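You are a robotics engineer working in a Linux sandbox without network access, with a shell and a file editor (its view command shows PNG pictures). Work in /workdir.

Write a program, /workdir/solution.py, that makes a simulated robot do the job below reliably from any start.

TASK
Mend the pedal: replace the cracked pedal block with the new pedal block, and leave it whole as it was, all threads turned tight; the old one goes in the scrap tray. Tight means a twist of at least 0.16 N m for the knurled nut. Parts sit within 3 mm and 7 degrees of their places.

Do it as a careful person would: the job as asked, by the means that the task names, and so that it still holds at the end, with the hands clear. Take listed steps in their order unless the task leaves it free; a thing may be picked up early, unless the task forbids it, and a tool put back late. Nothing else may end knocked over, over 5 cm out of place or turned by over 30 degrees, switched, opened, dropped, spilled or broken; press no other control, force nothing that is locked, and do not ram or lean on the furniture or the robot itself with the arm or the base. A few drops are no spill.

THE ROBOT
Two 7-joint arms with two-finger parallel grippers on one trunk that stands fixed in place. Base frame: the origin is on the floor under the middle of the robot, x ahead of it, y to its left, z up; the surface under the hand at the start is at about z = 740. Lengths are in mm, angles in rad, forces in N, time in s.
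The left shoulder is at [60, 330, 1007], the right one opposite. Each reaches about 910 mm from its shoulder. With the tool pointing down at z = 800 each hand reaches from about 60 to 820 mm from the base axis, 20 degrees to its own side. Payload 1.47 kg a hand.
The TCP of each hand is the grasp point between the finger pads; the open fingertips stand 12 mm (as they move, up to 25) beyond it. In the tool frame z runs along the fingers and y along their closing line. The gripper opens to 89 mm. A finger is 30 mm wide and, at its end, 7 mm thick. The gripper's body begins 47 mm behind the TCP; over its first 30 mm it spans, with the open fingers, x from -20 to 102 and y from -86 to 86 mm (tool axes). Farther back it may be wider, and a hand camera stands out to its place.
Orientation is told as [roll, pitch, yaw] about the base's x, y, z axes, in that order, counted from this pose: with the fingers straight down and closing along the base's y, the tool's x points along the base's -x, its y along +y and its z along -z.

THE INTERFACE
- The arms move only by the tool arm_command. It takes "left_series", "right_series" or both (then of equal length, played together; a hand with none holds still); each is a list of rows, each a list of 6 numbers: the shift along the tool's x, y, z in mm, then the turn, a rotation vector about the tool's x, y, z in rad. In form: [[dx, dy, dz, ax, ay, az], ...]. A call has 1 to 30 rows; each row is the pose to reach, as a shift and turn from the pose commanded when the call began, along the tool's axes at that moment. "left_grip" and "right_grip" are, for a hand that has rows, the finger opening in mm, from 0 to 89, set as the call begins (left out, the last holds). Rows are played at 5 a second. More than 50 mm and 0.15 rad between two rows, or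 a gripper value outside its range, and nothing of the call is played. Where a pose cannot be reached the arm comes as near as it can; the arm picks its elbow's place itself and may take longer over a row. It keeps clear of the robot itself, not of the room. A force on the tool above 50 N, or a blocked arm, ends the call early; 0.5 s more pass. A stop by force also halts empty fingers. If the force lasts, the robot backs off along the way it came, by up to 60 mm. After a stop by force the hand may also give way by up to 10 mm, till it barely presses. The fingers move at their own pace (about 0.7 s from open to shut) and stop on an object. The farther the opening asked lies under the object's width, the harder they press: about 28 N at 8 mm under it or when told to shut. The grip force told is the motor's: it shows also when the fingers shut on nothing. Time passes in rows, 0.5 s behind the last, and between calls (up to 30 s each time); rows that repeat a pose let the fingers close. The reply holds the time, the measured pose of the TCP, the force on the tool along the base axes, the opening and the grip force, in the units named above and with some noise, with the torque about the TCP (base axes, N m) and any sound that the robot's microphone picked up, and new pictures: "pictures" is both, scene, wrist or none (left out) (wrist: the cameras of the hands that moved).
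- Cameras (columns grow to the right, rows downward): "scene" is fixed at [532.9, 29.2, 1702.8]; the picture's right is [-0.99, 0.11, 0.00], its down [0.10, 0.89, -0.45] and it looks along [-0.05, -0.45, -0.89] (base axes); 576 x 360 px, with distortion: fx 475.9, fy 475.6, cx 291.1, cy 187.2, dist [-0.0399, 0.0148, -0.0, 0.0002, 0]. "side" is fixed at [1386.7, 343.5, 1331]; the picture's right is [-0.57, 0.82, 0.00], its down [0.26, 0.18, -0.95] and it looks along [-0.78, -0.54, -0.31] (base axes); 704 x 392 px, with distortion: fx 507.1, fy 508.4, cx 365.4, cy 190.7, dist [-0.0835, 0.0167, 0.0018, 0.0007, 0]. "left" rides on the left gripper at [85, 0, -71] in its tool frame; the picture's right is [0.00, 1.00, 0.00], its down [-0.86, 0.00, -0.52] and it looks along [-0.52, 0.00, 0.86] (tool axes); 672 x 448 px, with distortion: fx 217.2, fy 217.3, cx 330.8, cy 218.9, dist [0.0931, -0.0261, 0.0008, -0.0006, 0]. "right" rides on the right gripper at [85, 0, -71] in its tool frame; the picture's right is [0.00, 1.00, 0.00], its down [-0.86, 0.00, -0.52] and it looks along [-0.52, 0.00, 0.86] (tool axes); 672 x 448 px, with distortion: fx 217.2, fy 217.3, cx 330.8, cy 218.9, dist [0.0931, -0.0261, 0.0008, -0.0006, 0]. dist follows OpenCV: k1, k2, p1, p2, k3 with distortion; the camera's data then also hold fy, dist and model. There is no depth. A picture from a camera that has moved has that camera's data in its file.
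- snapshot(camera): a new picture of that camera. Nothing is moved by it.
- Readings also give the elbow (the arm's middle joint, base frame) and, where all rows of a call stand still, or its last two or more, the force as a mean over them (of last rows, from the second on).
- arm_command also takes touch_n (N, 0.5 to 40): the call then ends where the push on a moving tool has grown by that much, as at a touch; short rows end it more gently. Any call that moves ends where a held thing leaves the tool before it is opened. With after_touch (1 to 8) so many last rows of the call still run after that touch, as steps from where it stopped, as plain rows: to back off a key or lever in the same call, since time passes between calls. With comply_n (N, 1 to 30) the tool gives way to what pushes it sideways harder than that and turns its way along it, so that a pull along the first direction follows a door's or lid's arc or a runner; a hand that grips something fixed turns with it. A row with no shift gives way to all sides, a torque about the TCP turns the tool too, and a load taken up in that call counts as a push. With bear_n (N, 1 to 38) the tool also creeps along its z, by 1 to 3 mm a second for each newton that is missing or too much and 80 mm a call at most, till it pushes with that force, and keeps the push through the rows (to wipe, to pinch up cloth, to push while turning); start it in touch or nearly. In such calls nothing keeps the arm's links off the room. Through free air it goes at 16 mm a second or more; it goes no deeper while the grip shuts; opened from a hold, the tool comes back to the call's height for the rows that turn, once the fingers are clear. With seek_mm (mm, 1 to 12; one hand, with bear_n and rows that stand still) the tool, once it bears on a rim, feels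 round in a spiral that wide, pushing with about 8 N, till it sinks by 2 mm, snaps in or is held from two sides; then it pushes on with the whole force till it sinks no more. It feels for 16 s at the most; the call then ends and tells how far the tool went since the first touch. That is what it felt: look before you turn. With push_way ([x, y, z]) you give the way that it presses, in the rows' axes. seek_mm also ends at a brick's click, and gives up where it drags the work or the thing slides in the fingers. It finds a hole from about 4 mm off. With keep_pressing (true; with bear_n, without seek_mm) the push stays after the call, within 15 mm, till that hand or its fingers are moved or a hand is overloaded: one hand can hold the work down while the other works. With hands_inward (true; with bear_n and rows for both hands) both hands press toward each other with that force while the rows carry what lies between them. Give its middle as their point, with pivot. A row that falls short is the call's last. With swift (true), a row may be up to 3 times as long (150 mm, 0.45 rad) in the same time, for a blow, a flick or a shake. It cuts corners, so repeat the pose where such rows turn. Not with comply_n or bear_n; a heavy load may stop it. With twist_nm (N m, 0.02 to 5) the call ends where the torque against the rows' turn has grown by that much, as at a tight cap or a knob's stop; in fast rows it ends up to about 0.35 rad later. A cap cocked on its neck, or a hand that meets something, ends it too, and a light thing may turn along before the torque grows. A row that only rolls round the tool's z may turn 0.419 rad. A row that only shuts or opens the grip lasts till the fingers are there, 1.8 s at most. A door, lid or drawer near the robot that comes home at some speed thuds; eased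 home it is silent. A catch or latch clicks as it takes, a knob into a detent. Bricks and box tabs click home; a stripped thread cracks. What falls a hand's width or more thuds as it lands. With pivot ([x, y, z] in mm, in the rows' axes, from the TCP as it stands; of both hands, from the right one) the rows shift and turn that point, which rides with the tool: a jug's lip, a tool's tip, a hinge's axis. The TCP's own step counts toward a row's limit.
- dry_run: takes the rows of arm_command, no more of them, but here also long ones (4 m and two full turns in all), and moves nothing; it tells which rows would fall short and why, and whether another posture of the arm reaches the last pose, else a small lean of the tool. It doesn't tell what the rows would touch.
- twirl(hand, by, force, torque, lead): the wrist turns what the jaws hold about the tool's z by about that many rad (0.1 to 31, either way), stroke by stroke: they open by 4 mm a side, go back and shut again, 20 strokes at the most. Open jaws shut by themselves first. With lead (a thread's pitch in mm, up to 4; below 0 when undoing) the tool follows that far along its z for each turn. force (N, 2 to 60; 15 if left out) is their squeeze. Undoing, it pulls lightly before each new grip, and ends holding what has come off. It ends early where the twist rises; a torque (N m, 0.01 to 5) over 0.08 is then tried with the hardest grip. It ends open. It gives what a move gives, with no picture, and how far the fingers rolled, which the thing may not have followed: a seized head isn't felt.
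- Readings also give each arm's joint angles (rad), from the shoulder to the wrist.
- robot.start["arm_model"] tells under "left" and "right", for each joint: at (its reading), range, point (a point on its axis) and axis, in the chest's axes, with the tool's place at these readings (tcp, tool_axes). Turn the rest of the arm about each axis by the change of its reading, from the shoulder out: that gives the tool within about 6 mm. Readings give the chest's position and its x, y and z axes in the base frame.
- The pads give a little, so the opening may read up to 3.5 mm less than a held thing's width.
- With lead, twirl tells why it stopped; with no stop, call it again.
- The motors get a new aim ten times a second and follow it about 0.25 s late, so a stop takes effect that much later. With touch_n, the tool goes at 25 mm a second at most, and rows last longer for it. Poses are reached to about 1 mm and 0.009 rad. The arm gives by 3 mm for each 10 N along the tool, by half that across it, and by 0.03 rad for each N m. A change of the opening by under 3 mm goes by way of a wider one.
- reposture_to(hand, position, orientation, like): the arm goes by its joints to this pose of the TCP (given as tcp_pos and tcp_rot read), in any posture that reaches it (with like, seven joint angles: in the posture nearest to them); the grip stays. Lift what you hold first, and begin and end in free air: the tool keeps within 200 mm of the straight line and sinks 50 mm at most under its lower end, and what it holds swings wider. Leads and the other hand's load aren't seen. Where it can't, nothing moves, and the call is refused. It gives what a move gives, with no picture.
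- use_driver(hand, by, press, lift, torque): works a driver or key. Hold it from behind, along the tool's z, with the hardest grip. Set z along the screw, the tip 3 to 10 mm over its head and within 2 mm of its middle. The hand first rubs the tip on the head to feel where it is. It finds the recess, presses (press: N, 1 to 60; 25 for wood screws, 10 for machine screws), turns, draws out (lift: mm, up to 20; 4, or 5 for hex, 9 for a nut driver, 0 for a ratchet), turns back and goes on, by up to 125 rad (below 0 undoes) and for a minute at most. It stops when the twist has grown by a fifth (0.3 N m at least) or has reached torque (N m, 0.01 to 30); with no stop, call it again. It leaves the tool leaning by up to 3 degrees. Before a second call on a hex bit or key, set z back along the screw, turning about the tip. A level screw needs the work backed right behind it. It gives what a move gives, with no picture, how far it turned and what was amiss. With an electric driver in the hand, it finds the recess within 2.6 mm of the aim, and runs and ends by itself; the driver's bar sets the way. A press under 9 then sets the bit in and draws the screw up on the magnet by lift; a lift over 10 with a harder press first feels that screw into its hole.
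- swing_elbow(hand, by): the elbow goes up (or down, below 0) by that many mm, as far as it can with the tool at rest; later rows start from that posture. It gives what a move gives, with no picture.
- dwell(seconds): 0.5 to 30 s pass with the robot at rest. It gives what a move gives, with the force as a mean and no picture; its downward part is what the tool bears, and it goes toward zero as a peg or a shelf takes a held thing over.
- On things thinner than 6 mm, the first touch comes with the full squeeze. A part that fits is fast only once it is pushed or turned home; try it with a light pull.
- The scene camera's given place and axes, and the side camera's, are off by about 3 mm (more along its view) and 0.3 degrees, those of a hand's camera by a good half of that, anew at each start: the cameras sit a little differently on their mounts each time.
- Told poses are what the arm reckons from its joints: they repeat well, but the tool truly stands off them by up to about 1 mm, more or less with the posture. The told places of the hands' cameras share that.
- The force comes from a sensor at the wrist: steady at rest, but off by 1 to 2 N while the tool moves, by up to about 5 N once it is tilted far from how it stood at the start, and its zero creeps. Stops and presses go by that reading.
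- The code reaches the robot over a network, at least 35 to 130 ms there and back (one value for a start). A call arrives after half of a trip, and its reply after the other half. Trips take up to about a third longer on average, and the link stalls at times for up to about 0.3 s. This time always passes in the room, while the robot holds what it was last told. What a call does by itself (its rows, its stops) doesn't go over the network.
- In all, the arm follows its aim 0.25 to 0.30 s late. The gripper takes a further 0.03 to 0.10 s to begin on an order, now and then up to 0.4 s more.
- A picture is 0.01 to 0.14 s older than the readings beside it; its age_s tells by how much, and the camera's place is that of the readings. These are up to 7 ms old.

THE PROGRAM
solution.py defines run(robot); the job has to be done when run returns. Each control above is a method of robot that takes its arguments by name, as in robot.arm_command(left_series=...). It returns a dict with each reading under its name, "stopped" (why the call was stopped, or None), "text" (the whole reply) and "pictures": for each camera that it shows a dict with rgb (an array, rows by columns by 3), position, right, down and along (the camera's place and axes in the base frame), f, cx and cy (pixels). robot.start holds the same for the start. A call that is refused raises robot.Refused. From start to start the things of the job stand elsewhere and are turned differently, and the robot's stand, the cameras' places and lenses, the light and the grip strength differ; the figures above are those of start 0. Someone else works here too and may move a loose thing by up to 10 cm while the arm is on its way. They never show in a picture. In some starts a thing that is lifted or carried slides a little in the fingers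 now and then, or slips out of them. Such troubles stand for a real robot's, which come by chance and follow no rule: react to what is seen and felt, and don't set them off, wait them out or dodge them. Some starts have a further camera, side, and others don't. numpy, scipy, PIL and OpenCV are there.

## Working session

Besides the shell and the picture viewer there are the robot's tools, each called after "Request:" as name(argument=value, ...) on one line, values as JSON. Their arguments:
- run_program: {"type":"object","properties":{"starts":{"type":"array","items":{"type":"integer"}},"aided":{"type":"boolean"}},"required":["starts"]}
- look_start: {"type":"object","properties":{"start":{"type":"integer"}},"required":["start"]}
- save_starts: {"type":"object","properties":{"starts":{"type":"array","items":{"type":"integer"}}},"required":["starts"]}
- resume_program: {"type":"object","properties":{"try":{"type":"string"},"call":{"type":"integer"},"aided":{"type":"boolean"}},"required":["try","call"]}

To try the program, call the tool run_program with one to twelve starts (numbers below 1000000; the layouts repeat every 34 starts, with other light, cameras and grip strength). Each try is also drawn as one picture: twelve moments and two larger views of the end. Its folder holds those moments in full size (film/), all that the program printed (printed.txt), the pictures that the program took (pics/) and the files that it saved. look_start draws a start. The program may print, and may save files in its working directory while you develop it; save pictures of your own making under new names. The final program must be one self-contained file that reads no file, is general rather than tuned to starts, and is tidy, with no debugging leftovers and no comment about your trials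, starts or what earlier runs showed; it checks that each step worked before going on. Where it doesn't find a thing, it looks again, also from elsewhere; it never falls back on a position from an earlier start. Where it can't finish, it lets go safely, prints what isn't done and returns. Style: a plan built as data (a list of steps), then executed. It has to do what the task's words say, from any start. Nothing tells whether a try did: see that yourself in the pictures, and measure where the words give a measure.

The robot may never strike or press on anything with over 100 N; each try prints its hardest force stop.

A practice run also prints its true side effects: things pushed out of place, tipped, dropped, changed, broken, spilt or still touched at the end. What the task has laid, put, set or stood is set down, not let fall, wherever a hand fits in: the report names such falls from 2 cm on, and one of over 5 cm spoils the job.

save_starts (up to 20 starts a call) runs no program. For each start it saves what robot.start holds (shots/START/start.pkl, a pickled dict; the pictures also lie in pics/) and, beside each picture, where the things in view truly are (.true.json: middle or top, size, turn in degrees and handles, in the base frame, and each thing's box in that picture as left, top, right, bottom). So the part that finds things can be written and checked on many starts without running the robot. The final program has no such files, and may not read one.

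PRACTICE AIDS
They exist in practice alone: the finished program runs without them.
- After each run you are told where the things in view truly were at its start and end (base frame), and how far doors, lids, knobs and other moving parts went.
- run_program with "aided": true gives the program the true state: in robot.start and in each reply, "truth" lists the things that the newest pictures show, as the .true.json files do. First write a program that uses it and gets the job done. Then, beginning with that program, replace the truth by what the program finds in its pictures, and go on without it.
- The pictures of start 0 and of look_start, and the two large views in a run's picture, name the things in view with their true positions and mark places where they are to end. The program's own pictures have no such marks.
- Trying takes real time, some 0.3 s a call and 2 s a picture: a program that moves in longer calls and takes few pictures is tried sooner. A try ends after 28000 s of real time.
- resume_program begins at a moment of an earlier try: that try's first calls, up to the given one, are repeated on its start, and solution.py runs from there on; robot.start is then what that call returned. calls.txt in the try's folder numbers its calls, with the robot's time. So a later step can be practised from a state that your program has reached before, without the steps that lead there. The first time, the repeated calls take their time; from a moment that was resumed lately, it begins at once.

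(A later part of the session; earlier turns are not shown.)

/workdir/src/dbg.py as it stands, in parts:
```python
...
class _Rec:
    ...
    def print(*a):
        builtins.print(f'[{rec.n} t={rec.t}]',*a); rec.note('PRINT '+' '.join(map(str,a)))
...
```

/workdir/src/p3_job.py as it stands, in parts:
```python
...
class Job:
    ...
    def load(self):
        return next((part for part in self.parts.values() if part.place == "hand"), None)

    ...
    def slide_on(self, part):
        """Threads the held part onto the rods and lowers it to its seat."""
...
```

```bash
cd /workdir && for s in 70 75; do echo == $s; grep -n -E "put_on_block|PRINT" runs/012_start$s/trace.txt | cut -c1-420 | head -48; done
```

```text
== 70
132:132 t=268.8 put_on_block.fetch.pick_up.travel.rise {} rows=4 p=[342.4, 318.5, 927.9] r=[0.0, -0.002, 2.848] F=[-0.1, 0.1, 0.2] w=37.2 gf=0.1 q7=-0.199
133:133 t=270.6 put_on_block.fetch.pick_up.travel.sweep.roll {'left_grip': 38.0} rows=6 p=[342.0, 319.0, 927.9] r=[-0.004, -0.002, -1.168] F=[-0.2, 0.0, 0.4] w=37.2 gf=0.1 q7=1.791
134:134 t=273.1 put_on_block.fetch.pick_up.travel.sweep {'left_grip': 38.0} rows=9 p=[471.0, 633.0, 927.8] r=[-0.002, 0.004, -1.175] F=[0.1, 0.1, 0.6] w=37.2 gf=0.0 q7=1.34
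135:135 PIC6 put_on_block.fetch.pick_up.look
136:136 t=275.9 put_on_block.fetch.pick_up.lower {} rows=6 p=[470.1, 632.6, 862.5] r=[-0.002, -0.004, -1.175] F=[0.1, 0.1, 0.3] w=37.2 gf=0.1 q7=1.333
137:137 t=277.1 put_on_block.fetch.pick_up.lower.settle {} rows=1 p=[469.4, 633.3, 862.9] r=[0.007, 0.003, -1.174] F=[0.0, -0.4, -0.1] w=37.2 gf=0.2 q7=1.337
138:138 PIC7 put_on_block.fetch.pick_up.look
139:139 t=279.0 put_on_block.fetch.pick_up.lower.settle {} rows=1 p=[468.9, 635.0, 862.4] r=[0.004, 0.0, -1.175] F=[-0.3, 0.3, 0.6] w=37.2 gf=0.0 q7=1.332
140:140 t=279.8 put_on_block.fetch.pick_up.lower.settle {} rows=1 p=[469.6, 633.7, 863.6] r=[-0.005, 0.0, -1.183] F=[0.2, 0.4, 0.2] w=37.2 gf=0.0 q7=1.328
141:141 t=282.9 put_on_block.fetch.pick_up.lower {'touch_n': 6} rows=12 p=[469.2, 633.6, 807.9] r=[-0.005, 0.0, -1.181] F=[-0.3, 0.3, 0.3] w=37.2 gf=0.1 q7=1.328
142:142 t=283.8 put_on_block.fetch.pick_up.settle {} rows=1 p=[469.4, 633.7, 808.2] r=[0.004, 0.0, -1.182] F=[-0.1, -0.1, 0.1] w=37.2 gf=0.1 q7=1.326
143:143 t=284.8 put_on_block.fetch.pick_up.grip {'left_grip': 0.0} rows=1 p=[469.4, 633.7, 808.1] r=[0.004, 0.0, -1.182] F=[-0.2, 0.1, 0.3] w=23.9 gf=28.3 q7=1.326
144:144 PIC8 put_on_block.fetch.pick_up.take_hold
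145:145 t=286.3 put_on_block.fetch.pick_up {} rows=3 p=[469.0, 634.7, 828.2] r=[0.004, 0.0, -1.182] F=[-0.5, -0.1, 0.0] w=23.9 gf=27.9 q7=1.323
146:146 t=288.5 put_on_block.slide_on.bring_over_seat.travel.rise {} rows=8 p=[469.7, 635.0, 969.0] r=[0.004, 0.0, -1.182] F=[-0.6, 0.2, -0.3] w=23.9 gf=27.6 q7=1.318
147:147 t=290.2 put_on_block.slide_on.bring_over_seat.travel.sweep.roll {} rows=5 p=[470.2, 634.9, 969.4] r=[0.002, 0.0, -3.133] F=[-0.2, -0.1, -0.1] w=23.9 gf=28.3 q7=-0.623
148:148 t=292.3 put_on_block.slide_on.bring_over_seat.travel.sweep {} rows=6 p=[439.2, 417.4, 968.3] r=[0.002, 0.0, 3.137] F=[0.1, 0.3, 0.1] w=23.9 gf=28.2 q7=-0.325
149:149 PIC9 put_on_block.slide_on.bring_over_seat held pedal block off(tool)=[-1.   0.2  1.4] tilt=0
150:150 t=293.5 put_on_block.slide_on.bring_over_seat.lower {} rows=2 p=[441.2, 417.5, 949.7] r=[0.002, 0.0, -3.138] F=[-0.4, 0.3, 0.0] w=23.9 gf=27.8 q7=-0.307
151:151 t=294.4 put_on_block.slide_on.bring_over_seat.lower.settle {} rows=1 p=[441.1, 417.5, 949.9] r=[0.002, 0.0, -3.138] F=[-0.3, 0.3, 0.1] w=23.9 gf=28.1 q7=-0.309
152:152 t=295.2 put_on_block.slide_on.bring_over_seat.lower.settle {} rows=1 p=[439.9, 417.0, 949.4] r=[0.009, 0.005, 3.136] F=[-0.2, 0.1, 0.1] w=23.9 gf=28.5 q7=-0.326
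153:153 t=298.5 put_on_block.slide_on.feel_down {'touch_n': 3.0} rows=13 p=[440.8, 417.6, 934.1] r=[0.002, -0.002, -3.138] F=[-0.3, 0.3, -0.1] w=23.9 gf=27.7 q7=-0.304
154:154 t=302.4 put_on_block.slide_on.feel_down {'touch_n': 7.0} rows=18 p=[440.9, 417.2, 878.4] r=[0.002, 0.0, -3.138] F=[-0.4, -0.1, 0.7] w=23.9 gf=27.8 q7=-0.276 STOP stopped in row 17 (left hand): the force on the tool changed by as much as was asked; the commanded pose now lies on the row's line, as far along as the tool got
155:155 t=303.9 put_on_block.slide_on.feel_down {'touch_n': 5.0} rows=22 p=[440.6, 416.9, 878.2] r=[-0.002, 0.001, -3.138] F=[-0.1, 0.1, 0.5] w=23.9 gf=28.1 q7=-0.272 STOP stopped in row 4 (left hand): the force on the tool changed by as much as was asked; the commanded pose now lies on the row's line, as far along as the tool got
156:PRINT put on the new block: the new block doesn't go down on the rods
157:156 t=306.7 put_on_block.fetch.set_aside.travel.rise {} rows=5 p=[440.8, 417.8, 970.0] r=[0.009, -0.002, -3.138] F=[-0.1, 0.2, -0.1] w=23.9 gf=27.7 q7=-0.311
158:157 t=308.0 put_on_block.fetch.set_aside.travel.sweep.roll {} rows=3 p=[440.6, 418.2, 969.3] r=[0.002, -0.003, -2.006] F=[-0.6, 0.1, -0.2] w=23.9 gf=27.4 q7=0.792
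159:158 t=309.6 put_on_block.fetch.set_aside.travel.sweep {} rows=5 p=[413.9, 593.5, 968.8] r=[0.004, -0.005, -2.0] F=[-0.1, 0.2, -0.1] w=23.9 gf=28.3 q7=0.48
160:159 t=313.1 put_on_block.fetch.set_aside.set_down.lower {} rows=14 p=[414.5, 592.9, 816.6] r=[0.007, 0.0, -2.002] F=[-0.6, 0.0, 0.2] w=23.9 gf=27.8 q7=0.543
161:160 t=314.0 put_on_block.fetch.set_aside.set_down.lower.settle {} rows=1 p=[413.8, 593.6, 816.5] r=[0.0, 0.005, -2.002] F=[-0.5, 0.3, -0.4] w=23.9 gf=28.2 q7=0.553
162:161 t=314.8 put_on_block.fetch.set_aside.set_down.lower.settle {} rows=1 p=[414.9, 594.5, 817.2] r=[0.002, -0.007, -2.002] F=[-0.4, 0.4, -0.1] w=23.9 gf=27.9 q7=0.543
163:162 t=316.8 put_on_block.fetch.set_aside.set_down.feel_down {'touch_n': 3.0} rows=9 p=[414.1, 593.3, 807.9] r=[0.007, 0.0, -2.002] F=[-0.6, 0.2, 0.3] w=23.9 gf=28.2 q7=0.546 STOP stopped in row 7 (left hand): the force on the tool changed by as much as was asked; the commanded pose now lies on the row's line, as far along as the tool got
164:163 t=317.8 put_on_block.fetch.set_aside.set_down.let_go.grip {'left_grip': 37.0} rows=1 p=[414.1, 593.3, 807.9] r=[0.007, 0.0, -2.002] F=[-0.6, 0.4, 0.3] w=37.2 gf=0.1 q7=0.546
165:164 t=319.3 put_on_block.fetch.set_aside.set_down.let_go {} rows=4 p=[414.0, 593.3, 846.4] r=[0.007, 0.0, -2.002] F=[-0.2, 0.2, 0.1] w=37.2 gf=0.1 q7=0.517
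166:165 t=321.1 put_on_block.fetch.pick_up.travel.rise {} rows=5 p=[414.6, 593.3, 926.8] r=[0.007, 0.0, -2.002] F=[-0.3, 0.3, -0.1] w=37.2 gf=0.1 q7=0.483
167:166 t=321.9 put_on_block.fetch.pick_up.travel.sweep {'left_grip': 38.0} rows=1 p=[414.3, 592.7, 926.8] r=[-0.005, 0.0, -2.01] F=[-0.3, 0.3, 0.3] w=37.2 gf=0.0 q7=0.487
168:167 PIC10 put_on_block.fetch.pick_up.look
169:168 t=324.9 put_on_block.fetch.pick_up.lower {} rows=6 p=[414.9, 593.3, 863.9] r=[0.0, 0.004, -2.002] F=[-0.5, 0.1, 0.2] w=37.2 gf=0.0 q7=0.518
170:169 t=325.7 put_on_block.fetch.pick_up.lower.settle {} rows=1 p=[414.3, 593.9, 864.0] r=[0.007, -0.002, -2.0] F=[-0.3, 0.1, 0.3] w=37.2 gf=0.1 q7=0.504
171:170 PIC11 put_on_block.fetch.pick_up.look
172:171 t=327.6 put_on_block.fetch.pick_up.lower.settle {} rows=1 p=[415.2, 593.5, 864.0] r=[-0.007, -0.003, -2.002] F=[-0.5, 0.3, 0.4] w=37.2 gf=0.0 q7=0.522
173:172 t=328.5 put_on_block.fetch.pick_up.lower.settle {} rows=1 p=[414.4, 592.9, 863.8] r=[0.0, 0.005, -2.0] F=[-0.3, 0.4, 0.5] w=37.2 gf=0.1 q7=0.518
174:173 t=331.5 put_on_block.fetch.pick_up.lower {'touch_n': 6} rows=12 p=[414.9, 594.1, 807.5] r=[0.005, -0.004, -2.0] F=[-0.1, 0.1, 0.5] w=37.2 gf=0.1 q7=0.539
175:174 t=332.4 put_on_block.fetch.pick_up.settle {} rows=1 p=[414.4, 592.5, 808.9] r=[-0.002, 0.003, -2.009] F=[-0.1, 0.3, 0.4] w=37.2 gf=0.1 q7=0.546
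176:175 t=333.3 put_on_block.fetch.pick_up.settle {} rows=1 p=[415.0, 594.1, 807.8] r=[0.0, 0.003, -2.002] F=[-0.4, 0.4, 0.3] w=37.2 gf=0.0 q7=0.553
177:176 t=334.3 put_on_block.fetch.pick_up.grip {'left_grip': 0.0} rows=1 p=[415.0, 594.1, 807.9] r=[0.0, 0.003, -2.002] F=[-0.2, 0.3, 0.5] w=23.9 gf=27.9 q7=0.553
178:177 PIC12 put_on_block.fetch.pick_up.take_hold
179:178 t=335.7 put_on_block.fetch.pick_up {} rows=3 p=[414.8, 593.5, 828.5] r=[0.0, -0.01, -2.002] F=[-0.4, 0.1, -0.3] w=23.9 gf=27.7 q7=0.527
== 75
134:134 t=267.8 put_on_block.fetch.pick_up.travel.rise {} rows=4 p=[311.2, 368.7, 925.2] r=[0.002, -0.005, 3.044] F=[0.0, -0.6, 0.6] w=37.2 gf=0.1 q7=-0.267
135:135 t=269.2 put_on_block.fetch.pick_up.travel.sweep {'left_grip': 38.0} rows=4 p=[448.0, 452.4, 925.7] r=[0.002, 0.145, 2.841] F=[-0.4, -0.6, 1.1] w=37.2 gf=0.0 q7=-0.674
136:136 PIC6 put_on_block.fetch.pick_up.look
137:137 t=272.1 put_on_block.fetch.pick_up.lower {} rows=6 p=[447.2, 452.7, 862.6] r=[0.0, 0.154, 2.843] F=[-0.3, -0.1, 0.7] w=37.2 gf=0.0 q7=-0.731
138:138 t=273.1 put_on_block.fetch.pick_up.lower.settle {} rows=1 p=[447.0, 452.7, 862.4] r=[0.0, 0.154, 2.835] F=[0.1, 0.2, 1.0] w=37.2 gf=0.0 q7=-0.742
139:139 t=273.9 put_on_block.fetch.pick_up.lower.settle {} rows=1 p=[448.3, 452.4, 862.4] r=[0.002, 0.145, 2.843] F=[-0.3, -0.3, 0.6] w=37.2 gf=0.0 q7=-0.723
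140:140 PIC7 put_on_block.fetch.pick_up.look
141:141 t=275.6 put_on_block.fetch.pick_up.lower.settle {} rows=1 p=[447.4, 451.3, 862.4] r=[0.0, 0.155, 2.834] F=[-0.2, -0.1, 0.1] w=37.2 gf=0.0 q7=-0.738
142:142 t=276.4 put_on_block.fetch.pick_up.lower.settle {} rows=1 p=[447.2, 452.3, 862.2] r=[0.002, 0.145, 2.843] F=[-0.1, 0.0, 0.3] w=37.2 gf=0.0 q7=-0.723
143:143 t=278.6 put_on_block.fetch.pick_up.lower {'touch_n': 6} rows=8 p=[447.1, 452.1, 825.6] r=[0.0, 0.154, 2.841] F=[0.0, 0.1, 0.5] w=37.2 gf=0.1 q7=-0.787
144:144 t=279.6 put_on_block.fetch.pick_up.grip {'left_grip': 0.0} rows=1 p=[447.0, 452.1, 825.8] r=[0.0, 0.154, 2.834] F=[0.0, -0.3, 1.0] w=23.9 gf=28.3 q7=-0.798
145:145 PIC8 put_on_block.fetch.pick_up.take_hold
146:146 t=280.9 put_on_block.fetch.pick_up {} rows=3 p=[447.6, 452.5, 845.2] r=[0.0, 0.147, 2.843] F=[-0.1, -0.5, -0.1] w=23.9 gf=27.4 q7=-0.745
147:147 t=284.3 put_on_block.fetch.set_aside.travel.rise {} rows=8 p=[447.6, 451.7, 987.2] r=[-0.002, 0.148, 2.841] F=[0.1, -0.4, 0.1] w=23.9 gf=28.1 q7=-0.641
148:148 t=285.7 put_on_block.fetch.set_aside.travel.sweep.roll {} rows=4 p=[447.1, 452.5, 987.0] r=[0.143, 0.052, -2.189] F=[-0.1, -0.5, 0.1] w=23.9 gf=27.7 q7=0.557
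149:149 t=287.7 put_on_block.fetch.set_aside.travel.sweep {} rows=7 p=[244.1, 586.3, 987.6] r=[-0.003, 0.149, -2.196] F=[0.6, 0.0, 0.5] w=23.9 gf=28.0 q7=0.206
150:150 t=291.1 put_on_block.fetch.set_aside.set_down.lower {} rows=14 p=[245.1, 588.3, 834.9] r=[0.0, 0.157, -2.187] F=[0.2, -0.6, 0.4] w=23.9 gf=27.4 q7=0.223
151:151 t=291.9 put_on_block.fetch.set_aside.set_down.lower.settle {} rows=1 p=[245.1, 588.3, 834.9] r=[0.0, 0.157, -2.195] F=[0.1, -0.1, 0.1] w=23.9 gf=27.7 q7=0.213
152:152 t=292.7 put_on_block.fetch.set_aside.set_down.lower.settle {} rows=1 p=[244.0, 587.6, 834.8] r=[0.005, 0.15, -2.187] F=[0.1, 0.6, 0.0] w=23.9 gf=28.5 q7=0.215
153:153 t=294.7 put_on_block.fetch.set_aside.set_down.feel_down {'touch_n': 3.0} rows=9 p=[244.8, 588.1, 825.8] r=[0.002, 0.153, -2.19] F=[0.6, -0.3, 0.1] w=23.9 gf=28.0 q7=0.211 STOP stopped in row 7 (left hand): the force on the tool changed by as much as was asked; the commanded pose now lies on the row's line, as far along as the tool got
154:154 t=295.7 put_on_block.fetch.set_aside.set_down.let_go.grip {'left_grip': 37.0} rows=1 p=[244.8, 588.1, 825.8] r=[0.002, 0.153, -2.19] F=[0.5, -0.4, 0.6] w=37.2 gf=0.0 q7=0.213
155:155 t=297.1 put_on_block.fetch.set_aside.set_down.let_go {} rows=4 p=[244.7, 587.5, 863.9] r=[-0.005, 0.152, -2.192] F=[0.0, -0.4, 0.6] w=37.2 gf=0.0 q7=0.223
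156:156 t=298.6 put_on_block.fetch.pick_up.travel.rise {} rows=4 p=[244.8, 588.0, 925.4] r=[-0.005, 0.152, -2.192] F=[0.6, -0.4, 0.6] w=37.2 gf=0.1 q7=0.215
157:157 t=299.6 put_on_block.fetch.pick_up.travel.sweep {'left_grip': 38.0} rows=2 p=[247.3, 590.4, 925.0] r=[0.003, -0.001, -2.19] F=[-0.1, -0.3, 0.5] w=37.2 gf=0.0 q7=0.168
158:158 PIC9 put_on_block.fetch.pick_up.look
159:159 t=302.3 put_on_block.fetch.pick_up.lower {} rows=6 p=[247.5, 593.2, 861.9] r=[0.003, 0.001, -2.192] F=[0.0, -0.4, 0.6] w=37.2 gf=0.1 q7=0.147
160:160 t=303.1 put_on_block.fetch.pick_up.lower.settle {} rows=1 p=[247.2, 592.2, 862.0] r=[-0.004, -0.002, -2.181] F=[0.2, -0.2, 0.4] w=37.2 gf=0.0 q7=0.166
161:161 PIC10 put_on_block.fetch.pick_up.look
162:162 t=304.8 put_on_block.fetch.pick_up.lower.settle {} rows=1 p=[248.3, 590.5, 861.9] r=[0.003, 0.002, -2.192] F=[0.2, -0.2, 0.7] w=37.2 gf=0.1 q7=0.154
163:163 t=305.6 put_on_block.fetch.pick_up.lower.settle {} rows=1 p=[247.5, 592.0, 862.1] r=[-0.003, -0.002, -2.182] F=[0.6, 0.0, 0.7] w=37.2 gf=0.0 q7=0.166
164:164 t=308.6 put_on_block.fetch.pick_up.lower {'touch_n': 6} rows=12 p=[247.5, 592.4, 805.6] r=[-0.003, -0.003, -2.183] F=[0.2, -0.1, 0.7] w=37.2 gf=0.2 q7=0.124
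165:165 t=309.4 put_on_block.fetch.pick_up.settle {} rows=1 p=[247.4, 591.4, 807.1] r=[0.004, 0.002, -2.183] F=[0.2, -0.2, 0.3] w=37.2 gf=0.0 q7=0.117
166:166 t=310.4 put_on_block.fetch.pick_up.grip {'left_grip': 0.0} rows=1 p=[247.5, 591.4, 807.1] r=[0.004, 0.002, -2.183] F=[-0.1, -0.6, 0.7] w=23.9 gf=28.3 q7=0.115
167:167 PIC11 put_on_block.fetch.pick_up.take_hold
168:168 t=311.9 put_on_block.fetch.pick_up {} rows=3 p=[247.0, 592.1, 826.3] r=[0.004, 0.002, -2.183] F=[0.2, -0.4, -0.2] w=23.9 gf=27.5 q7=0.134
169:169 t=314.1 put_on_block.slide_on.bring_over_seat.travel.rise {} rows=8 p=[247.6, 590.8, 968.2] r=[-0.002, 0.007, -2.184] F=[0.4, -0.4, -0.4] w=23.9 gf=27.2 q7=0.182
170:170 t=315.2 put_on_block.slide_on.bring_over_seat.travel.sweep.roll {} rows=2 p=[247.6, 591.0, 968.0] r=[0.0, 0.007, -1.58] F=[0.1, 0.0, 0.3] w=23.9 gf=27.5 q7=0.73
171:171 t=317.5 put_on_block.slide_on.bring_over_seat.travel.sweep {} rows=5 p=[390.3, 467.5, 968.2] r=[0.005, -0.002, -1.574] F=[0.2, -0.1, -0.1] w=23.9 gf=27.9 q7=1.133
172:172 PIC12 put_on_block.slide_on.bring_over_seat held pedal block off(tool)=[-0.8 -0.6 -0.5] tilt=0
173:173 t=319.4 put_on_block.slide_on.bring_over_seat.lower {} rows=2 p=[389.7, 466.7, 948.0] r=[0.003, 0.005, -1.574] F=[0.3, -0.7, 0.2] w=23.9 gf=28.2 q7=1.141
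174:174 t=322.6 put_on_block.slide_on.feel_down {'touch_n': 3.0} rows=13 p=[389.1, 466.8, 933.6] r=[0.003, 0.005, -1.574] F=[0.4, -0.3, 0.4] w=23.9 gf=27.8 q7=1.141
175:175 t=324.2 put_on_block.slide_on.feel_down {'touch_n': 7.0} rows=18 p=[389.2, 466.2, 923.1] r=[0.003, 0.003, -1.574] F=[0.5, 0.0, 1.2] w=23.9 gf=28.2 q7=1.143 STOP stopped in row 5 (left hand): the force on the tool changed by as much as was asked; the commanded pose now lies on the row's line, as far along as the tool got
176:176 t=325.6 put_on_block.slide_on.feel_down {'touch_n': 5.0} rows=22 p=[389.2, 466.2, 923.2] r=[0.003, 0.003, -1.574] F=[0.5, 0.0, 0.7] w=23.9 gf=28.0 q7=1.143 STOP stopped in row 4 (left hand): the force on the tool changed by as much as was asked; the commanded pose now lies on the row's line, as far along as the tool got
177:PRINT put on the new block: the new block doesn't go down on the rods
178:177 t=327.9 put_on_block.fetch.set_aside.travel.rise {} rows=3 p=[389.2, 466.0, 967.9] r=[0.003, 0.003, -1.574] F=[0.2, 0.0, 0.3] w=23.9 gf=28.0 q7=1.141
179:178 t=328.9 put_on_block.fetch.set_aside.travel.sweep.roll {} rows=2 p=[389.4, 466.2, 967.6] r=[0.002, 0.004, -2.169] F=[0.4, -0.1, 0.3] w=23.9 gf=28.0 q7=0.578
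180:179 t=330.5 put_on_block.fetch.set_aside.travel.sweep {} rows=5 p=[245.6, 604.3, 967.8] r=[0.007, 0.003, -2.168] F=[0.5, -0.2, -0.1] w=23.9 gf=27.6 q7=0.148
181:180 t=333.9 put_on_block.fetch.set_aside.set_down.lower {} rows=14 p=[246.9, 603.7, 815.9] r=[0.005, 0.002, -2.168] F=[0.2, -0.2, 0.3] w=23.9 gf=27.9 q7=0.094
```

```bash
cd /workdir && for s in 68 69 70 73 75 79 80 82 89 91 99; do echo == $s; grep -E "slide_on.feel_down|slide_on \{|bring_over_seat held" runs/012_start$s/trace.txt | grep put_on_block | sed -E 's/put_on_block.slide_on.//; s/ r=\[[^]]*\]//; s/ w=.*q7=[-0-9.]*//; s/STOP stopped in (row [0-9]+).*/STOP \1/' | cut -c1-200; done
```

```text
== 68
149 PIC9 bring_over_seat held pedal block off(tool)=[-0.8  0.  -0.2] tilt=1
151 t=289.4 feel_down {'touch_n': 3.0} rows=13 p=[467.8, -440.3, 933.2] F=[0.5, -0.1, -0.2]
152 t=293.6 feel_down {'touch_n': 7.0} rows=18 p=[467.6, -440.3, 862.2] F=[0.5, 0.7, 0.4]
153 t=295.8 feel_down {'touch_n': 5.0} rows=10 p=[467.3, -440.4, 856.7] F=[0.4, -0.1, 0.5] STOP row 8
== 69
171 PIC12 bring_over_seat held pedal block off(tool)=[ 1.9 -0.7  0.9] tilt=1
175 t=322.4 feel_down {'touch_n': 3.0} rows=14 p=[605.2, 53.7, 933.7] F=[-0.1, -0.1, 0.0]
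176 t=324.0 feel_down {'touch_n': 7.0} rows=18 p=[606.0, 53.8, 924.1] F=[0.0, -0.1, 0.5] STOP row 5
177 t=325.6 feel_down {'touch_n': 5.0} rows=22 p=[606.0, 53.8, 924.1] F=[-0.2, 0.0, 0.5] STOP row 5
206 PIC16 bring_over_seat held pedal block off(tool)=[ 0.2 -1.4  1.6] tilt=0
210 t=368.5 feel_down {'touch_n': 3.0} rows=13 p=[605.7, 52.8, 934.2] F=[-0.2, 0.1, -0.4]
211 t=372.4 feel_down {'touch_n': 7.0} rows=18 p=[606.2, 52.5, 878.9] F=[-0.6, 0.3, 0.9] STOP row 17
212 t=373.9 feel_down {'touch_n': 5.0} rows=22 p=[606.2, 52.5, 878.9] F=[-0.3, 0.2, 0.8] STOP row 4
237 PIC20 bring_over_seat held pedal block off(tool)=[1.4 0.1 1.5] tilt=1
241 t=413.0 feel_down {'touch_n': 3.0} rows=13 p=[605.6, 52.6, 940.7] F=[0.2, 0.2, 0.7] STOP row 10
242 t=424.4 {'bear_n': 6, 'seek_mm': 5} rows=2 p=[604.3, 53.2, 860.8] F=[-0.2, 0.0, 0.2] TEXT t: 424.4
243 t=426.3 feel_down {'touch_n': 5.0} rows=8 p=[604.5, 52.9, 858.0] F=[0.1, 0.1, 0.9] STOP row 7
== 70
149 PIC9 bring_over_seat held pedal block off(tool)=[-1.   0.2  1.4] tilt=0
153 t=298.5 feel_down {'touch_n': 3.0} rows=13 p=[440.8, 417.6, 934.1] F=[-0.3, 0.3, -0.1]
154 t=302.4 feel_down {'touch_n': 7.0} rows=18 p=[440.9, 417.2, 878.4] F=[-0.4, -0.1, 0.7] STOP row 17
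155 t=303.9 feel_down {'touch_n': 5.0} rows=22 p=[440.6, 416.9, 878.2] F=[-0.1, 0.1, 0.5] STOP row 4
182 PIC13 bring_over_seat held pedal block off(tool)=[-0.2 -0.6  1. ] tilt=0
186 t=347.2 feel_down {'touch_n': 3.0} rows=13 p=[441.2, 417.6, 934.3] F=[-0.1, 0.5, -0.1]
187 t=351.2 feel_down {'touch_n': 7.0} rows=18 p=[442.1, 416.9, 878.4] F=[-0.2, 0.2, 0.8] STOP row 17
188 t=352.7 feel_down {'touch_n': 5.0} rows=22 p=[441.1, 417.0, 878.5] F=[-0.5, 0.5, 0.6] STOP row 4
210 PIC17 bring_over_seat held pedal block off(tool)=[-0.3  0.1  1.2] tilt=1
214 t=391.6 feel_down {'touch_n': 3.0} rows=13 p=[440.3, 416.9, 933.3] F=[0.3, 0.4, -0.2]
215 t=395.5 feel_down {'touch_n': 7.0} rows=18 p=[441.4, 416.5, 878.4] F=[-0.8, -0.3, 1.1] STOP row 16
216 t=397.0 feel_down {'touch_n': 5.0} rows=22 p=[441.3, 416.2, 878.2] F=[-0.5, 0.1, 0.9] STOP row 4
244 PIC21 bring_over_seat held pedal block off(tool)=[-1.1  0.3  1.4] tilt=1
248 t=443.6 feel_down {'touch_n': 3.0} rows=13 p=[440.8, 417.3, 934.9] F=[0.5, -1.2, 0.7]
249 t=445.3 feel_down {'touch_n': 7.0} rows=18 p=[440.5, 417.4, 923.6] F=[-0.2, -0.4, -0.5] STOP row 5
250 t=450.4 feel_down {'touch_n': 5.0} rows=22 p=[441.0, 417.3, 897.6] F=[-0.3, 0.0, -0.3]
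251 t=455.1 feel_down {'touch_n': 5.0} rows=22 p=[440.5, 416.9, 878.3] F=[0.0, 0.5, 0.9] STOP row 20
== 73
149 PIC9 bring_over_seat held pedal block off(tool)=[0.6 0.7 1.7] tilt=0
153 t=293.8 feel_down {'touch_n': 3.0} rows=14 p=[535.2, 53.6, 934.1] F=[0.6, 0.1, -0.3]
154 t=297.7 feel_down {'touch_n': 7.0} rows=18 p=[535.1, 53.7, 878.8] F=[0.1, 0.3, 0.7] STOP row 17
155 t=299.1 feel_down {'touch_n': 5.0} rows=22 p=[535.2, 53.5, 878.7] F=[0.4, -0.1, 0.4] STOP row 4
178 PIC13 bring_over_seat held pedal block off(tool)=[-0.4 -0.2  0.9] tilt=1
180 t=335.9 feel_down {'touch_n': 3.0} rows=13 p=[534.7, 53.9, 934.0] F=[0.7, -0.2, -0.2]
181 t=339.8 feel_down {'touch_n': 7.0} rows=18 p=[535.2, 53.6, 878.9] F=[0.3, 0.4, 0.5] STOP row 17
182 t=341.3 feel_down {'touch_n': 5.0} rows=22 p=[535.1, 53.6, 878.9] F=[0.7, 0.1, 0.5] STOP row 4
207 PIC17 bring_over_seat held pedal block off(tool)=[ 0.2 -0.   1.8] tilt=0
211 t=381.4 feel_down {'touch_n': 3.0} rows=13 p=[535.2, 53.4, 934.4] F=[0.5, 0.0, -0.4]
212 t=385.3 feel_down {'touch_n': 7.0} rows=18 p=[536.0, 53.6, 878.8] F=[0.1, 0.0, 0.7] STOP row 17
213 t=386.7 feel_down {'touch_n': 5.0} rows=22 p=[535.9, 53.6, 878.7] F=[0.2, 0.0, 0.7] STOP row 4
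241 PIC21 bring_over_seat held pedal block off(tool)=[0.  0.  1.3] tilt=0
244 t=429.1 feel_down {'touch_n': 3.0} rows=13 p=[535.3, 53.7, 939.2] F=[0.5, 0.1, -0.2] STOP row 11
245 t=439.4 {'bear_n': 6, 'seek_mm': 5} rows=2 p=[534.5, 54.0, 878.4] F=[0.7, 0.1, 1.0] STOP row 2
246 t=440.5 feel_down {'touch_n': 7.0} rows=4 p=[534.5, 54.0, 878.4] F=[1.0, -0.1, 0.8] STOP row 3
247 t=442.0 feel_down {'touch_n': 5.0} rows=22 p=[534.8, 53.9, 878.5] F=[0.3, 0.1, 0.9] STOP row 4
== 75
172 PIC12 bring_over_seat held pedal block off(tool)=[-0.8 -0.6 -0.5] tilt=0
174 t=322.6 feel_down {'touch_n': 3.0} rows=13 p=[389.1, 466.8, 933.6] F=[0.4, -0.3, 0.4]
175 t=324.2 feel_down {'touch_n': 7.0} rows=18 p=[389.2, 466.2, 923.1] F=[0.5, 0.0, 1.2] STOP row 5
176 t=325.6 feel_down {'touch_n': 5.0} rows=22 p=[389.2, 466.2, 923.2] F=[0.5, 0.0, 0.7] STOP row 4
204 PIC16 bring_over_seat held pedal block off(tool)=[-0.1 -0.2 -1.2] tilt=1
207 t=366.7 feel_down {'touch_n': 3.0} rows=13 p=[389.9, 466.4, 937.6] F=[0.7, -0.4, 0.2] STOP row 11
208 t=379.3 {'bear_n': 6, 'seek_mm': 5} rows=2 p=[389.5, 466.2, 858.1] F=[0.4, 0.0, 0.4] TEXT t: 379.3
209 t=380.8 feel_down {'touch_n': 5.0} rows=7 p=[390.0, 466.5, 856.2] F=[0.2, -0.4, 0.7] STOP row 5
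== 79
163 PIC12 bring_over_seat held pedal block off(tool)=[0.5 0.4 2.4] tilt=1
167 t=311.0 feel_down {'touch_n': 3.0} rows=14 p=[535.4, 53.5, 934.7] F=[0.0, 0.1, -0.2]
168 t=314.9 feel_down {'touch_n': 7.0} rows=18 p=[535.8, 53.7, 879.5] F=[-0.2, 0.0, 0.7] STOP row 17
169 t=316.3 feel_down {'touch_n': 5.0} rows=22 p=[535.3, 54.1, 879.6] F=[0.0, 0.2, 0.6] STOP row 4
196 PIC16 bring_over_seat held pedal block off(tool)=[0.5 0.2 2.4] tilt=1
198 t=355.3 feel_down {'touch_n': 3.0} rows=13 p=[536.0, 53.5, 941.9] F=[-0.1, 0.2, 0.6] STOP row 10
199 t=362.0 {'bear_n': 6, 'seek_mm': 5} rows=2 p=[535.7, 53.5, 879.0] F=[0.2, 0.1, 0.2] STOP row 2
200 t=363.1 feel_down {'touch_n': 7.0} rows=4 p=[535.9, 53.7, 879.1] F=[-0.5, 0.4, 0.9] STOP row 3
201 t=364.5 feel_down {'touch_n': 5.0} rows=21 p=[536.1, 53.6, 879.2] F=[-0.2, 0.0, 0.3] STOP row 4
224 PIC20 bring_over_seat held pedal block off(tool)=[ 0.3 -0.6  2.1] tilt=1
228 t=401.9 feel_down {'touch_n': 3.0} rows=13 p=[534.5, 55.1, 936.8] F=[0.3, -0.6, -0.2]
229 t=405.9 feel_down {'touch_n': 7.0} rows=18 p=[535.4, 54.1, 879.4] F=[-0.1, 0.1, 0.7] STOP row 17
230 t=407.4 feel_down {'touch_n': 5.0} rows=22 p=[535.3, 53.9, 879.5] F=[0.1, 0.3, 0.9] STOP row 5
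253 PIC24 bring_over_seat held pedal block off(tool)=[ 0.2 -0.6  1.8] tilt=0
257 t=446.6 feel_down {'touch_n': 3.0} rows=14 p=[535.4, 54.8, 935.5] F=[0.2, 0.1, -0.4]
258 t=450.5 feel_down {'touch_n': 7.0} rows=18 p=[535.3, 54.5, 879.5] F=[0.1, 0.0, 0.4] STOP row 17
259 t=451.9 feel_down {'touch_n': 5.0} rows=22 p=[534.9, 54.6, 879.5] F=[0.3, 0.0, 0.6] STOP row 4
== 80
187 PIC15 bring_over_seat held pedal block off(tool)=[ 0.2 -0.3  0.9] tilt=0
191 t=343.2 feel_down {'touch_n': 3.0} rows=13 p=[417.2, -392.6, 940.2] F=[-0.1, 0.2, 0.6] STOP row 10
192 t=352.7 {'bear_n': 6, 'seek_mm': 5} rows=2 p=[416.3, -390.2, 878.0] F=[0.5, 0.3, 0.8] STOP row 2
193 t=353.8 feel_down {'touch_n': 7.0} rows=4 p=[416.6, -390.5, 878.0] F=[-0.7, 0.6, 1.0] STOP row 3
194 t=355.0 feel_down {'touch_n': 5.0} rows=22 p=[417.0, -390.5, 878.5] F=[-0.6, 0.3, 0.8] STOP row 3
220 PIC19 bring_over_seat held pedal block off(tool)=[ 0.4 -0.   1. ] tilt=1
224 t=395.3 feel_down {'touch_n': 3.0} rows=13 p=[417.0, -390.2, 936.6] F=[-0.4, 1.6, -0.9] STOP row 12
225 t=406.9 {'bear_n': 6, 'seek_mm': 5} rows=2 p=[416.5, -388.6, 878.2] F=[-0.2, -0.2, 1.2] STOP row 2
226 t=408.0 feel_down {'touch_n': 7.0} rows=4 p=[416.7, -388.7, 878.2] F=[-0.2, 0.1, 0.9] STOP row 3
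227 t=409.2 feel_down {'touch_n': 5.0} rows=22 p=[417.1, -388.8, 878.4] F=[-0.2, 0.2, 1.2] STOP row 3
249 PIC23 bring_over_seat held pedal block off(tool)=[0.3 0.1 0.8] tilt=1
253 t=445.7 feel_down {'touch_n': 3.0} rows=13 p=[417.1, -390.6, 939.1] F=[-0.1, 0.2, -0.1] STOP row 10
254 t=455.9 {'bear_n': 6, 'seek_mm': 5} rows=2 p=[416.3, -390.7, 877.9] F=[0.5, 0.6, 1.0] STOP row 2
255 t=456.9 feel_down {'touch_n': 7.0} rows=4 p=[416.3, -390.6, 877.9] F=[0.2, 0.6, 1.1] STOP row 2
256 t=458.1 feel_down {'touch_n': 5.0} rows=22 p=[416.3, -390.6, 877.9] F=[0.2, 0.6, 0.8] STOP row 3
281 PIC27 bring_over_seat held pedal block off(tool)=[ 0.3 -0.1  1.1] tilt=0
285 t=497.9 feel_down {'touch_n': 3.0} rows=13 p=[417.2, -391.4, 935.9] F=[0.0, 1.1, -0.2] STOP row 13
286 t=508.8 {'bear_n': 6, 'seek_mm': 5} rows=2 p=[416.6, -389.9, 878.0] F=[0.2, 0.4, 1.1] STOP row 2
287 t=509.9 feel_down {'touch_n': 7.0} rows=4 p=[416.6, -389.9, 878.0] F=[-0.2, 0.1, 1.1] STOP row 2
288 t=511.1 feel_down {'touch_n': 5.0} rows=22 p=[416.7, -389.9, 878.0] F=[-0.6, -0.1, 0.6] STOP row 3
== 82
172 PIC12 bring_over_seat held pedal block off(tool)=[-0.2  0.3 -1.2] tilt=1
176 t=332.3 feel_down {'touch_n': 3.0} rows=13 p=[607.5, -16.6, 936.8] F=[0.0, 0.3, 0.7] STOP row 11
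177 t=340.8 {'bear_n': 6, 'seek_mm': 5} rows=2 p=[606.6, -15.5, 856.2] F=[0.1, 0.1, -0.1] TEXT t: 340.8
178 t=342.2 feel_down {'touch_n': 5.0} rows=7 p=[606.5, -16.4, 855.5] F=[0.1, 0.0, -0.3] STOP row 4
== 89
147 PIC9 bring_over_seat held pedal block off(tool)=[-0.5  0.1  0.7] tilt=0
151 t=297.4 feel_down {'touch_n': 3.0} rows=13 p=[606.8, 53.1, 933.2] F=[-0.2, -0.1, -0.4]
152 t=301.3 feel_down {'touch_n': 7.0} rows=18 p=[607.2, 53.6, 878.4] F=[-0.2, -0.1, 1.1] STOP row 17
153 t=303.0 feel_down {'touch_n': 5.0} rows=22 p=[606.8, 53.7, 878.3] F=[-0.3, -0.1, 0.7] STOP row 6
178 PIC13 bring_over_seat held pedal block off(tool)=[-0.2 -0.1  1.4] tilt=1
182 t=342.6 feel_down {'touch_n': 3.0} rows=13 p=[606.3, 54.1, 933.0] F=[-0.4, 0.1, -0.3]
183 t=346.5 feel_down {'touch_n': 7.0} rows=18 p=[605.9, 53.9, 878.2] F=[0.1, 0.1, 0.7] STOP row 17
184 t=348.0 feel_down {'touch_n': 5.0} rows=22 p=[605.9, 53.9, 878.2] F=[-0.2, 0.3, 0.6] STOP row 5
209 PIC17 bring_over_seat held pedal block off(tool)=[ 0.3 -0.3  0.6] tilt=0
212 t=388.6 feel_down {'touch_n': 3.0} rows=12 p=[605.6, 54.9, 932.8] F=[-0.2, -0.1, -0.2]
213 t=392.5 feel_down {'touch_n': 7.0} rows=18 p=[605.3, 54.7, 878.5] F=[-0.4, -0.2, 0.6] STOP row 17
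214 t=394.1 feel_down {'touch_n': 5.0} rows=22 p=[605.2, 54.6, 878.5] F=[-0.1, -0.1, 0.6] STOP row 5
235 PIC21 bring_over_seat held pedal block off(tool)=[-0.1 -0.7 -0.3] tilt=0
239 t=430.7 feel_down {'touch_n': 3.0} rows=14 p=[605.4, 54.0, 934.1] F=[0.0, -0.1, 0.2]
240 t=434.6 feel_down {'touch_n': 7.0} rows=18 p=[605.7, 54.2, 878.1] F=[-0.1, 0.4, 0.9] STOP row 17
241 t=436.3 feel_down {'touch_n': 5.0} rows=22 p=[605.6, 53.7, 878.2] F=[-0.2, 0.1, 0.8] STOP row 5
== 91
168 PIC12 bring_over_seat held pedal block off(tool)=[-0.4 -0.   3.7] tilt=0
172 t=326.8 feel_down {'touch_n': 3.0} rows=15 p=[641.0, 18.8, 933.1] F=[0.5, 0.3, -0.2]
173 t=330.8 feel_down {'touch_n': 7.0} rows=18 p=[641.4, 18.8, 879.4] F=[0.3, 0.7, 0.6] STOP row 17
174 t=332.2 feel_down {'touch_n': 5.0} rows=22 p=[641.1, 18.9, 879.3] F=[-0.1, 0.9, 0.8] STOP row 4
199 PIC16 bring_over_seat held pedal block off(tool)=[-0.7  0.5  3.6] tilt=0
203 t=371.7 feel_down {'touch_n': 3.0} rows=12 p=[640.1, 18.6, 933.5] F=[0.4, 0.4, 0.0]
204 t=375.7 feel_down {'touch_n': 7.0} rows=18 p=[640.7, 18.5, 878.8] F=[-0.1, 0.9, 1.1] STOP row 17
205 t=377.2 feel_down {'touch_n': 5.0} rows=22 p=[640.3, 19.0, 878.9] F=[0.3, 0.5, 1.4] STOP row 5
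229 PIC20 bring_over_seat held pedal block off(tool)=[-0.9 -0.8  2.2] tilt=1
233 t=416.0 feel_down {'touch_n': 3.0} rows=13 p=[641.8, 18.8, 934.5] F=[0.6, 0.8, 0.0]
234 t=419.9 feel_down {'touch_n': 7.0} rows=18 p=[641.8, 19.0, 879.3] F=[0.1, 0.6, 0.7] STOP row 17
235 t=421.5 feel_down {'touch_n': 5.0} rows=22 p=[641.8, 19.0, 879.3] F=[0.3, 0.7, 1.5] STOP row 5
263 PIC24 bring_over_seat held pedal block off(tool)=[-1.  -0.5  1.2] tilt=1
265 t=462.3 feel_down {'touch_n': 3.0} rows=13 p=[641.0, 19.3, 935.4] F=[1.3, -0.2, -0.1] STOP row 13
266 t=470.2 {'bear_n': 6, 'seek_mm': 5} rows=2 p=[641.7, 18.6, 878.9] F=[0.4, 0.7, 1.1] STOP row 2
267 t=471.4 feel_down {'touch_n': 7.0} rows=4 p=[641.8, 18.5, 878.9] F=[0.2, 0.7, 1.3] STOP row 3
268 t=472.9 feel_down {'touch_n': 5.0} rows=22 p=[641.9, 18.4, 878.9] F=[0.1, 0.6, 1.1] STOP row 5
== 99
172 PIC12 bring_over_seat held pedal block off(tool)=[-0.   0.6 -0.2] tilt=0
176 t=333.9 feel_down {'touch_n': 3.0} rows=13 p=[605.1, -16.2, 932.0] F=[-0.2, 0.0, -0.6]
177 t=338.1 feel_down {'touch_n': 7.0} rows=18 p=[606.2, -15.9, 861.3] F=[-0.2, 0.0, -0.5]
178 t=340.6 feel_down {'touch_n': 5.0} rows=10 p=[606.0, -16.1, 856.4] F=[-0.4, 0.3, 0.3] STOP row 10
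```

```bash
cd /workdir && cat > dev/t_blk.py <<'E'
import pickle,numpy as np,sys
for s in (68,69,70,73,75,79,80,82,89,91,99):
    L=pickle.load(open(f'runs/012_start{s}/log.pkl','rb'))
    for e in L:
        if 'put_on_block.slide_on.bring' in e['tag']:
            R=e['R']; yaw=np.arctan2(-R[0,1],R[1,1])
            d=(yaw-e['angle']+np.pi/2)%np.pi-np.pi/2
            print(s,e['n'],'angle %.3f yaw %.3f rel %.3f'%(e['angle'],yaw,d), [ (t['name'],t.get('turn')) for t in e['truth'] if 'block' in t['name']])
E
python dev/t_blk.py; python - <<'E'
import pickle
L=pickle.load(open('/workdir/runs/012_start70/log.pkl','rb'))
print(L[9]['truth'])
E
```

```text
68 149 angle -0.003 yaw -3.138 rel 0.007 [('pedal block', None), ('pedal block', None), ('cracked pedal block', None)]
69 171 angle 0.785 yaw -2.354 rel 0.003 [('pedal block', None), ('pedal block', None), ('cracked pedal block', None)]
69 206 angle 0.785 yaw 2.349 rel 1.564 [('pedal block', None), ('pedal block', None), ('cracked pedal block', None)]
69 237 angle 0.785 yaw -2.358 rel -0.002 [('pedal block', None), ('pedal block', None), ('cracked pedal block', None)]
70 149 angle 1.572 yaw 3.137 rel 1.565 [('pedal block', None), ('pedal block', None), ('cracked pedal block', None)]
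70 182 angle 1.572 yaw 3.140 rel 1.568 [('pedal block', None), ('pedal block', None), ('cracked pedal block', None)]
70 210 angle 1.572 yaw -3.141 rel 1.570 [('pedal block', None), ('pedal block', None), ('cracked pedal block', None)]
70 244 angle 1.572 yaw 3.140 rel 1.568 [('pedal block', None), ('pedal block', None), ('cracked pedal block', None)]
73 149 angle 0.786 yaw 2.351 rel 1.565 [('pedal block', None), ('pedal block', None), ('cracked pedal block', None)]
73 178 angle 0.786 yaw 2.360 rel -1.567 [('pedal block', None), ('pedal block', None), ('cracked pedal block', None)]
73 207 angle 0.786 yaw 2.353 rel 1.567 [('pedal block', None), ('pedal block', None), ('cracked pedal block', None)]
73 241 angle 0.786 yaw 2.355 rel 1.569 [('pedal block', None), ('pedal block', None), ('cracked pedal block', None)]
75 172 angle 1.566 yaw -1.574 rel 0.001 [('pedal block', None), ('pedal block', None), ('cracked pedal block', None)]
75 204 angle 1.566 yaw -1.576 rel -0.001 [('pedal block', None), ('pedal block', None), ('cracked pedal block', None)]
79 163 angle 0.782 yaw 2.351 rel 1.569 [('pedal block', None), ('pedal block', None), ('cracked pedal block', None)]
79 196 angle 0.782 yaw 2.355 rel -1.569 [('pedal block', None), ('pedal block', None), ('cracked pedal block', None)]
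79 224 angle 0.782 yaw 2.358 rel -1.566 [('pedal block', None), ('pedal block', None), ('cracked pedal block', None)]
79 253 angle 0.782 yaw 2.352 rel 1.570 [('pedal block', None), ('pedal block', None), ('cracked pedal block', None)]
80 187 angle 6.281 yaw 1.560 rel 1.563 [('pedal block', None), ('pedal block', None), ('cracked pedal block', None)]
80 220 angle 6.281 yaw 1.564 rel 1.567 [('pedal block', None), ('pedal block', None), ('cracked pedal block', None)]
80 249 angle 6.281 yaw 1.569 rel -1.570 [('pedal block', None), ('pedal block', None), ('cracked pedal block', None)]
80 281 angle 6.281 yaw 1.567 rel 1.570 [('pedal block', None), ('pedal block', None), ('cracked pedal block', None)]
82 172 angle 0.786 yaw -2.356 rel -0.001 [('pedal block', None), ('pedal block', None), ('cracked pedal block', None)]
89 147 angle 0.784 yaw 2.356 rel -1.570 [('pedal block', None), ('pedal block', None), ('cracked pedal block', None)]
89 178 angle 0.784 yaw 2.356 rel -1.570 [('pedal block', None), ('pedal block', None), ('cracked pedal block', None)]
89 209 angle 0.784 yaw 2.363 rel -1.563 [('pedal block', None), ('pedal block', None), ('cracked pedal block', None)]
89 235 angle 0.784 yaw 2.363 rel -1.563 [('pedal block', None), ('pedal block', None), ('cracked pedal block', None)]
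91 168 angle 0.786 yaw 2.349 rel 1.563 [('pedal block', None), ('pedal block', None), ('cracked pedal block', None)]
91 199 angle 0.786 yaw 2.356 rel 1.570 [('pedal block', None), ('pedal block', None), ('cracked pedal block', None)]
91 229 angle 0.786 yaw 2.355 rel 1.569 [('pedal block', None), ('pedal block', None), ('cracked pedal block', None)]
91 263 angle 0.786 yaw 2.358 rel -1.570 [('pedal block', None), ('pedal block', None), ('cracked pedal block', None)]
99 172 angle 0.787 yaw -2.356 rel -0.002 [('pedal block', None), ('pedal block', None), ('cracked pedal block', None)]
[{'name': 'pedal block', 'centre': [440.0, 483.0, 826.0], 'size': [24.0, 24.0, 72.0], 'yaw': -90.0, 'tilt': 0, 'foot_top_z': [790.0, 862.0]}, {'name': 'pedal block', 'centre': [438.0, 417.0, 936.0], 'size': [24.0, 24.0, 72.0], 'yaw': 179.0, 'tilt': 0, 'foot_top_z': [900.0, 972.0]}, {'name': 'pedal end plate', 'centre': [337.0, 671.0, 748.0], 'size': [98.0, 28.0, 16.0], 'yaw': -39.0, 'tilt': 0, 'foot_top_z': [740.0, 756.0]}, {'name': 'knurled nut', 'centre': [323.0, 503.0, 749.0], 'size': [22.0, 22.0, 18.0], 'yaw': 140.0, 'tilt': 0, 'foot_top_z': [740.0, 758.0]}, {'name': 'knurled nut', 'centre': [349.0, 568.0, 749.0], 'size': [22.0, 22.0, 18.0], 'yaw': 111.0, 'tilt': 0, 'foot_top_z': [740.0, 758.0]}, {'name': 'cracked pedal block', 'centre': [341.0, 319.0, 780.0], 'size': [24.0, 24.0, 72.0], 'yaw': 163.0, 'tilt': 0, 'foot_top_z': [744.0, 816.0]}, {'name': 'scrap tray', 'centre': [344.0, 316.0, 755.0], 'size': [110.0, 150.0, 30.0], 'yaw': 74.0, 'tilt': 0, 'foot_top_z': [740.0, 770.0]}]
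```

View /workdir/start0/pics/000_side.png

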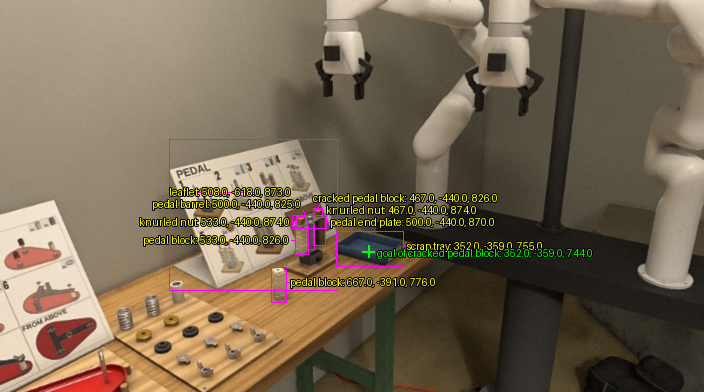

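```bash
cd /workdir && cat dev/util.py | head -40; cat > dev/show.py <<'E'
import pickle,sys,cv2,numpy as np
# usage: show.py run idx[,idx] [crop x0 y0 x1 y1] [scale]
L=pickle.load(open(f'runs/{sys.argv[1]}/log.pkl','rb'))
ims=[]
for i in map(int,sys.argv[2].split(',')):
    im=cv2.imdecode(L[i]['jpg'],1)[...,::-1]
    if len(sys.argv)>3:
        x0,y0,x1,y1=map(int,sys.argv[3:7]); sc=float(sys.argv[7])
        im=cv2.resize(im[y0:y1,x0:x1],None,fx=sc,fy=sc,interpolation=cv2.INTER_CUBIC)
    im=np.ascontiguousarray(im); cv2.putText(im,f"{i} {L[i]['tag'][-30:]}",(3,14),0,0.45,(0,255,0),1)
    ims.append(im)
n=max(1,min(len(ims),1400//ims[0].shape[1]))
while len(ims)%n: ims.append(ims[0]*0)
cv2.imwrite('/tmp/v.png',np.vstack([np.hstack(ims[k:k+n]) for k in range(0,len(ims),n)]))
E
python dev/show.py 012_start70 9,5 200 100 460 400 2.6; grep PIC runs/012_start70/trace.txt | head -12
```

```text
import numpy as np, cv2, pickle, glob
def proj(pic,X):
    X=np.asarray(X,float)-pic['position']
    x=X@pic['right']; y=X@pic['down']; z=X@pic['along']
    x=x/z;y=y/z
    k1,k2,p1,p2,k3=pic['dist']; r2=x*x+y*y; g=1+r2*(k1+r2*(k2+r2*k3))
    xd=x*g+2*p1*x*y+p2*(r2+2*x*x); yd=y*g+p1*(r2+2*y*y)+2*p2*x*y
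    return np.stack([pic['f']*xd+pic['cx'],pic['fy']*yd+pic['cy']],-1)
def crop(pic,X,w=200,h=200,z=3,label=None):
    u,v=proj(pic,X)
    im=cv2.getRectSubPix(pic['rgb'],(w,h),(float(round(u))+.5,float(round(v))+.5))
    im=cv2.resize(im,None,fx=z,fy=z,interpolation=cv2.INTER_CUBIC)
    if label: cv2.putText(im,label,(5,18),0,0.6,(0,255,0),2)
    return im
def sheet(ims,n,name):
    h=max(i.shape[0] for i in ims); w=max(i.shape[1] for i in ims)
    M=np.zeros((h*((len(ims)+n-1)//n),w*n,3),np.uint8)
    for k,i in enumerate(ims):
        if i.ndim==2: i=np.dstack([i]*3)
        M[h*(k//n):h*(k//n)+i.shape[0],w*(k%n):w*(k%n)+i.shape[1]]=i
    cv2.imwrite(name,M[...,::-1])
import json
def load_start(s):
    d=pickle.load(open(f'/workdir/shots/{s}/start.pkl','rb'))
    T={}
    for f in glob.glob(f'/workdir/shots/{s}/pics/*.true.json'):
        for t in json.load(open(f))['things']:
            if 'centre' in t: T[(t['name'],tuple(t['centre']))]=t
    T=list(T.values())
    g=lambda n:[t for t in T if t['name']==n]
    tr=dict(pedal=np.mean([t['centre'] for t in g('knurled nut')],0),cracked=g('cracked pedal block')[0]['centre'],yaw=np.radians(g('pedal end plate')[0]['yaw']),
      new=[t for t in g('pedal block') if t['centre'][2]<800][0],tray=g('scrap tray')[0],leaflet=(g('leaflet') or [None])[0])
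    return d,tr
4 PIC0 find_pedal.look_from_above
7 PIC1 measure_pedal
10 PIC2 measure_pedal
13 PIC3 measure_pedal
124 PIC4 scrap.look held cracked pedal block off(tool)=[-0.4  0.4  1.6] tilt=1
126 PIC5 scrap.look held cracked pedal block off(tool)=[-0.4 -0.   0.9] tilt=0
135 PIC6 put_on_block.fetch.pick_up.look
138 PIC7 put_on_block.fetch.pick_up.look
144 PIC8 put_on_block.fetch.pick_up.take_hold
149 PIC9 put_on_block.slide_on.bring_over_seat held pedal block off(tool)=[-1.   0.2  1.4] tilt=0
167 PIC10 put_on_block.fetch.pick_up.look
170 PIC11 put_on_block.fetch.pick_up.look
```

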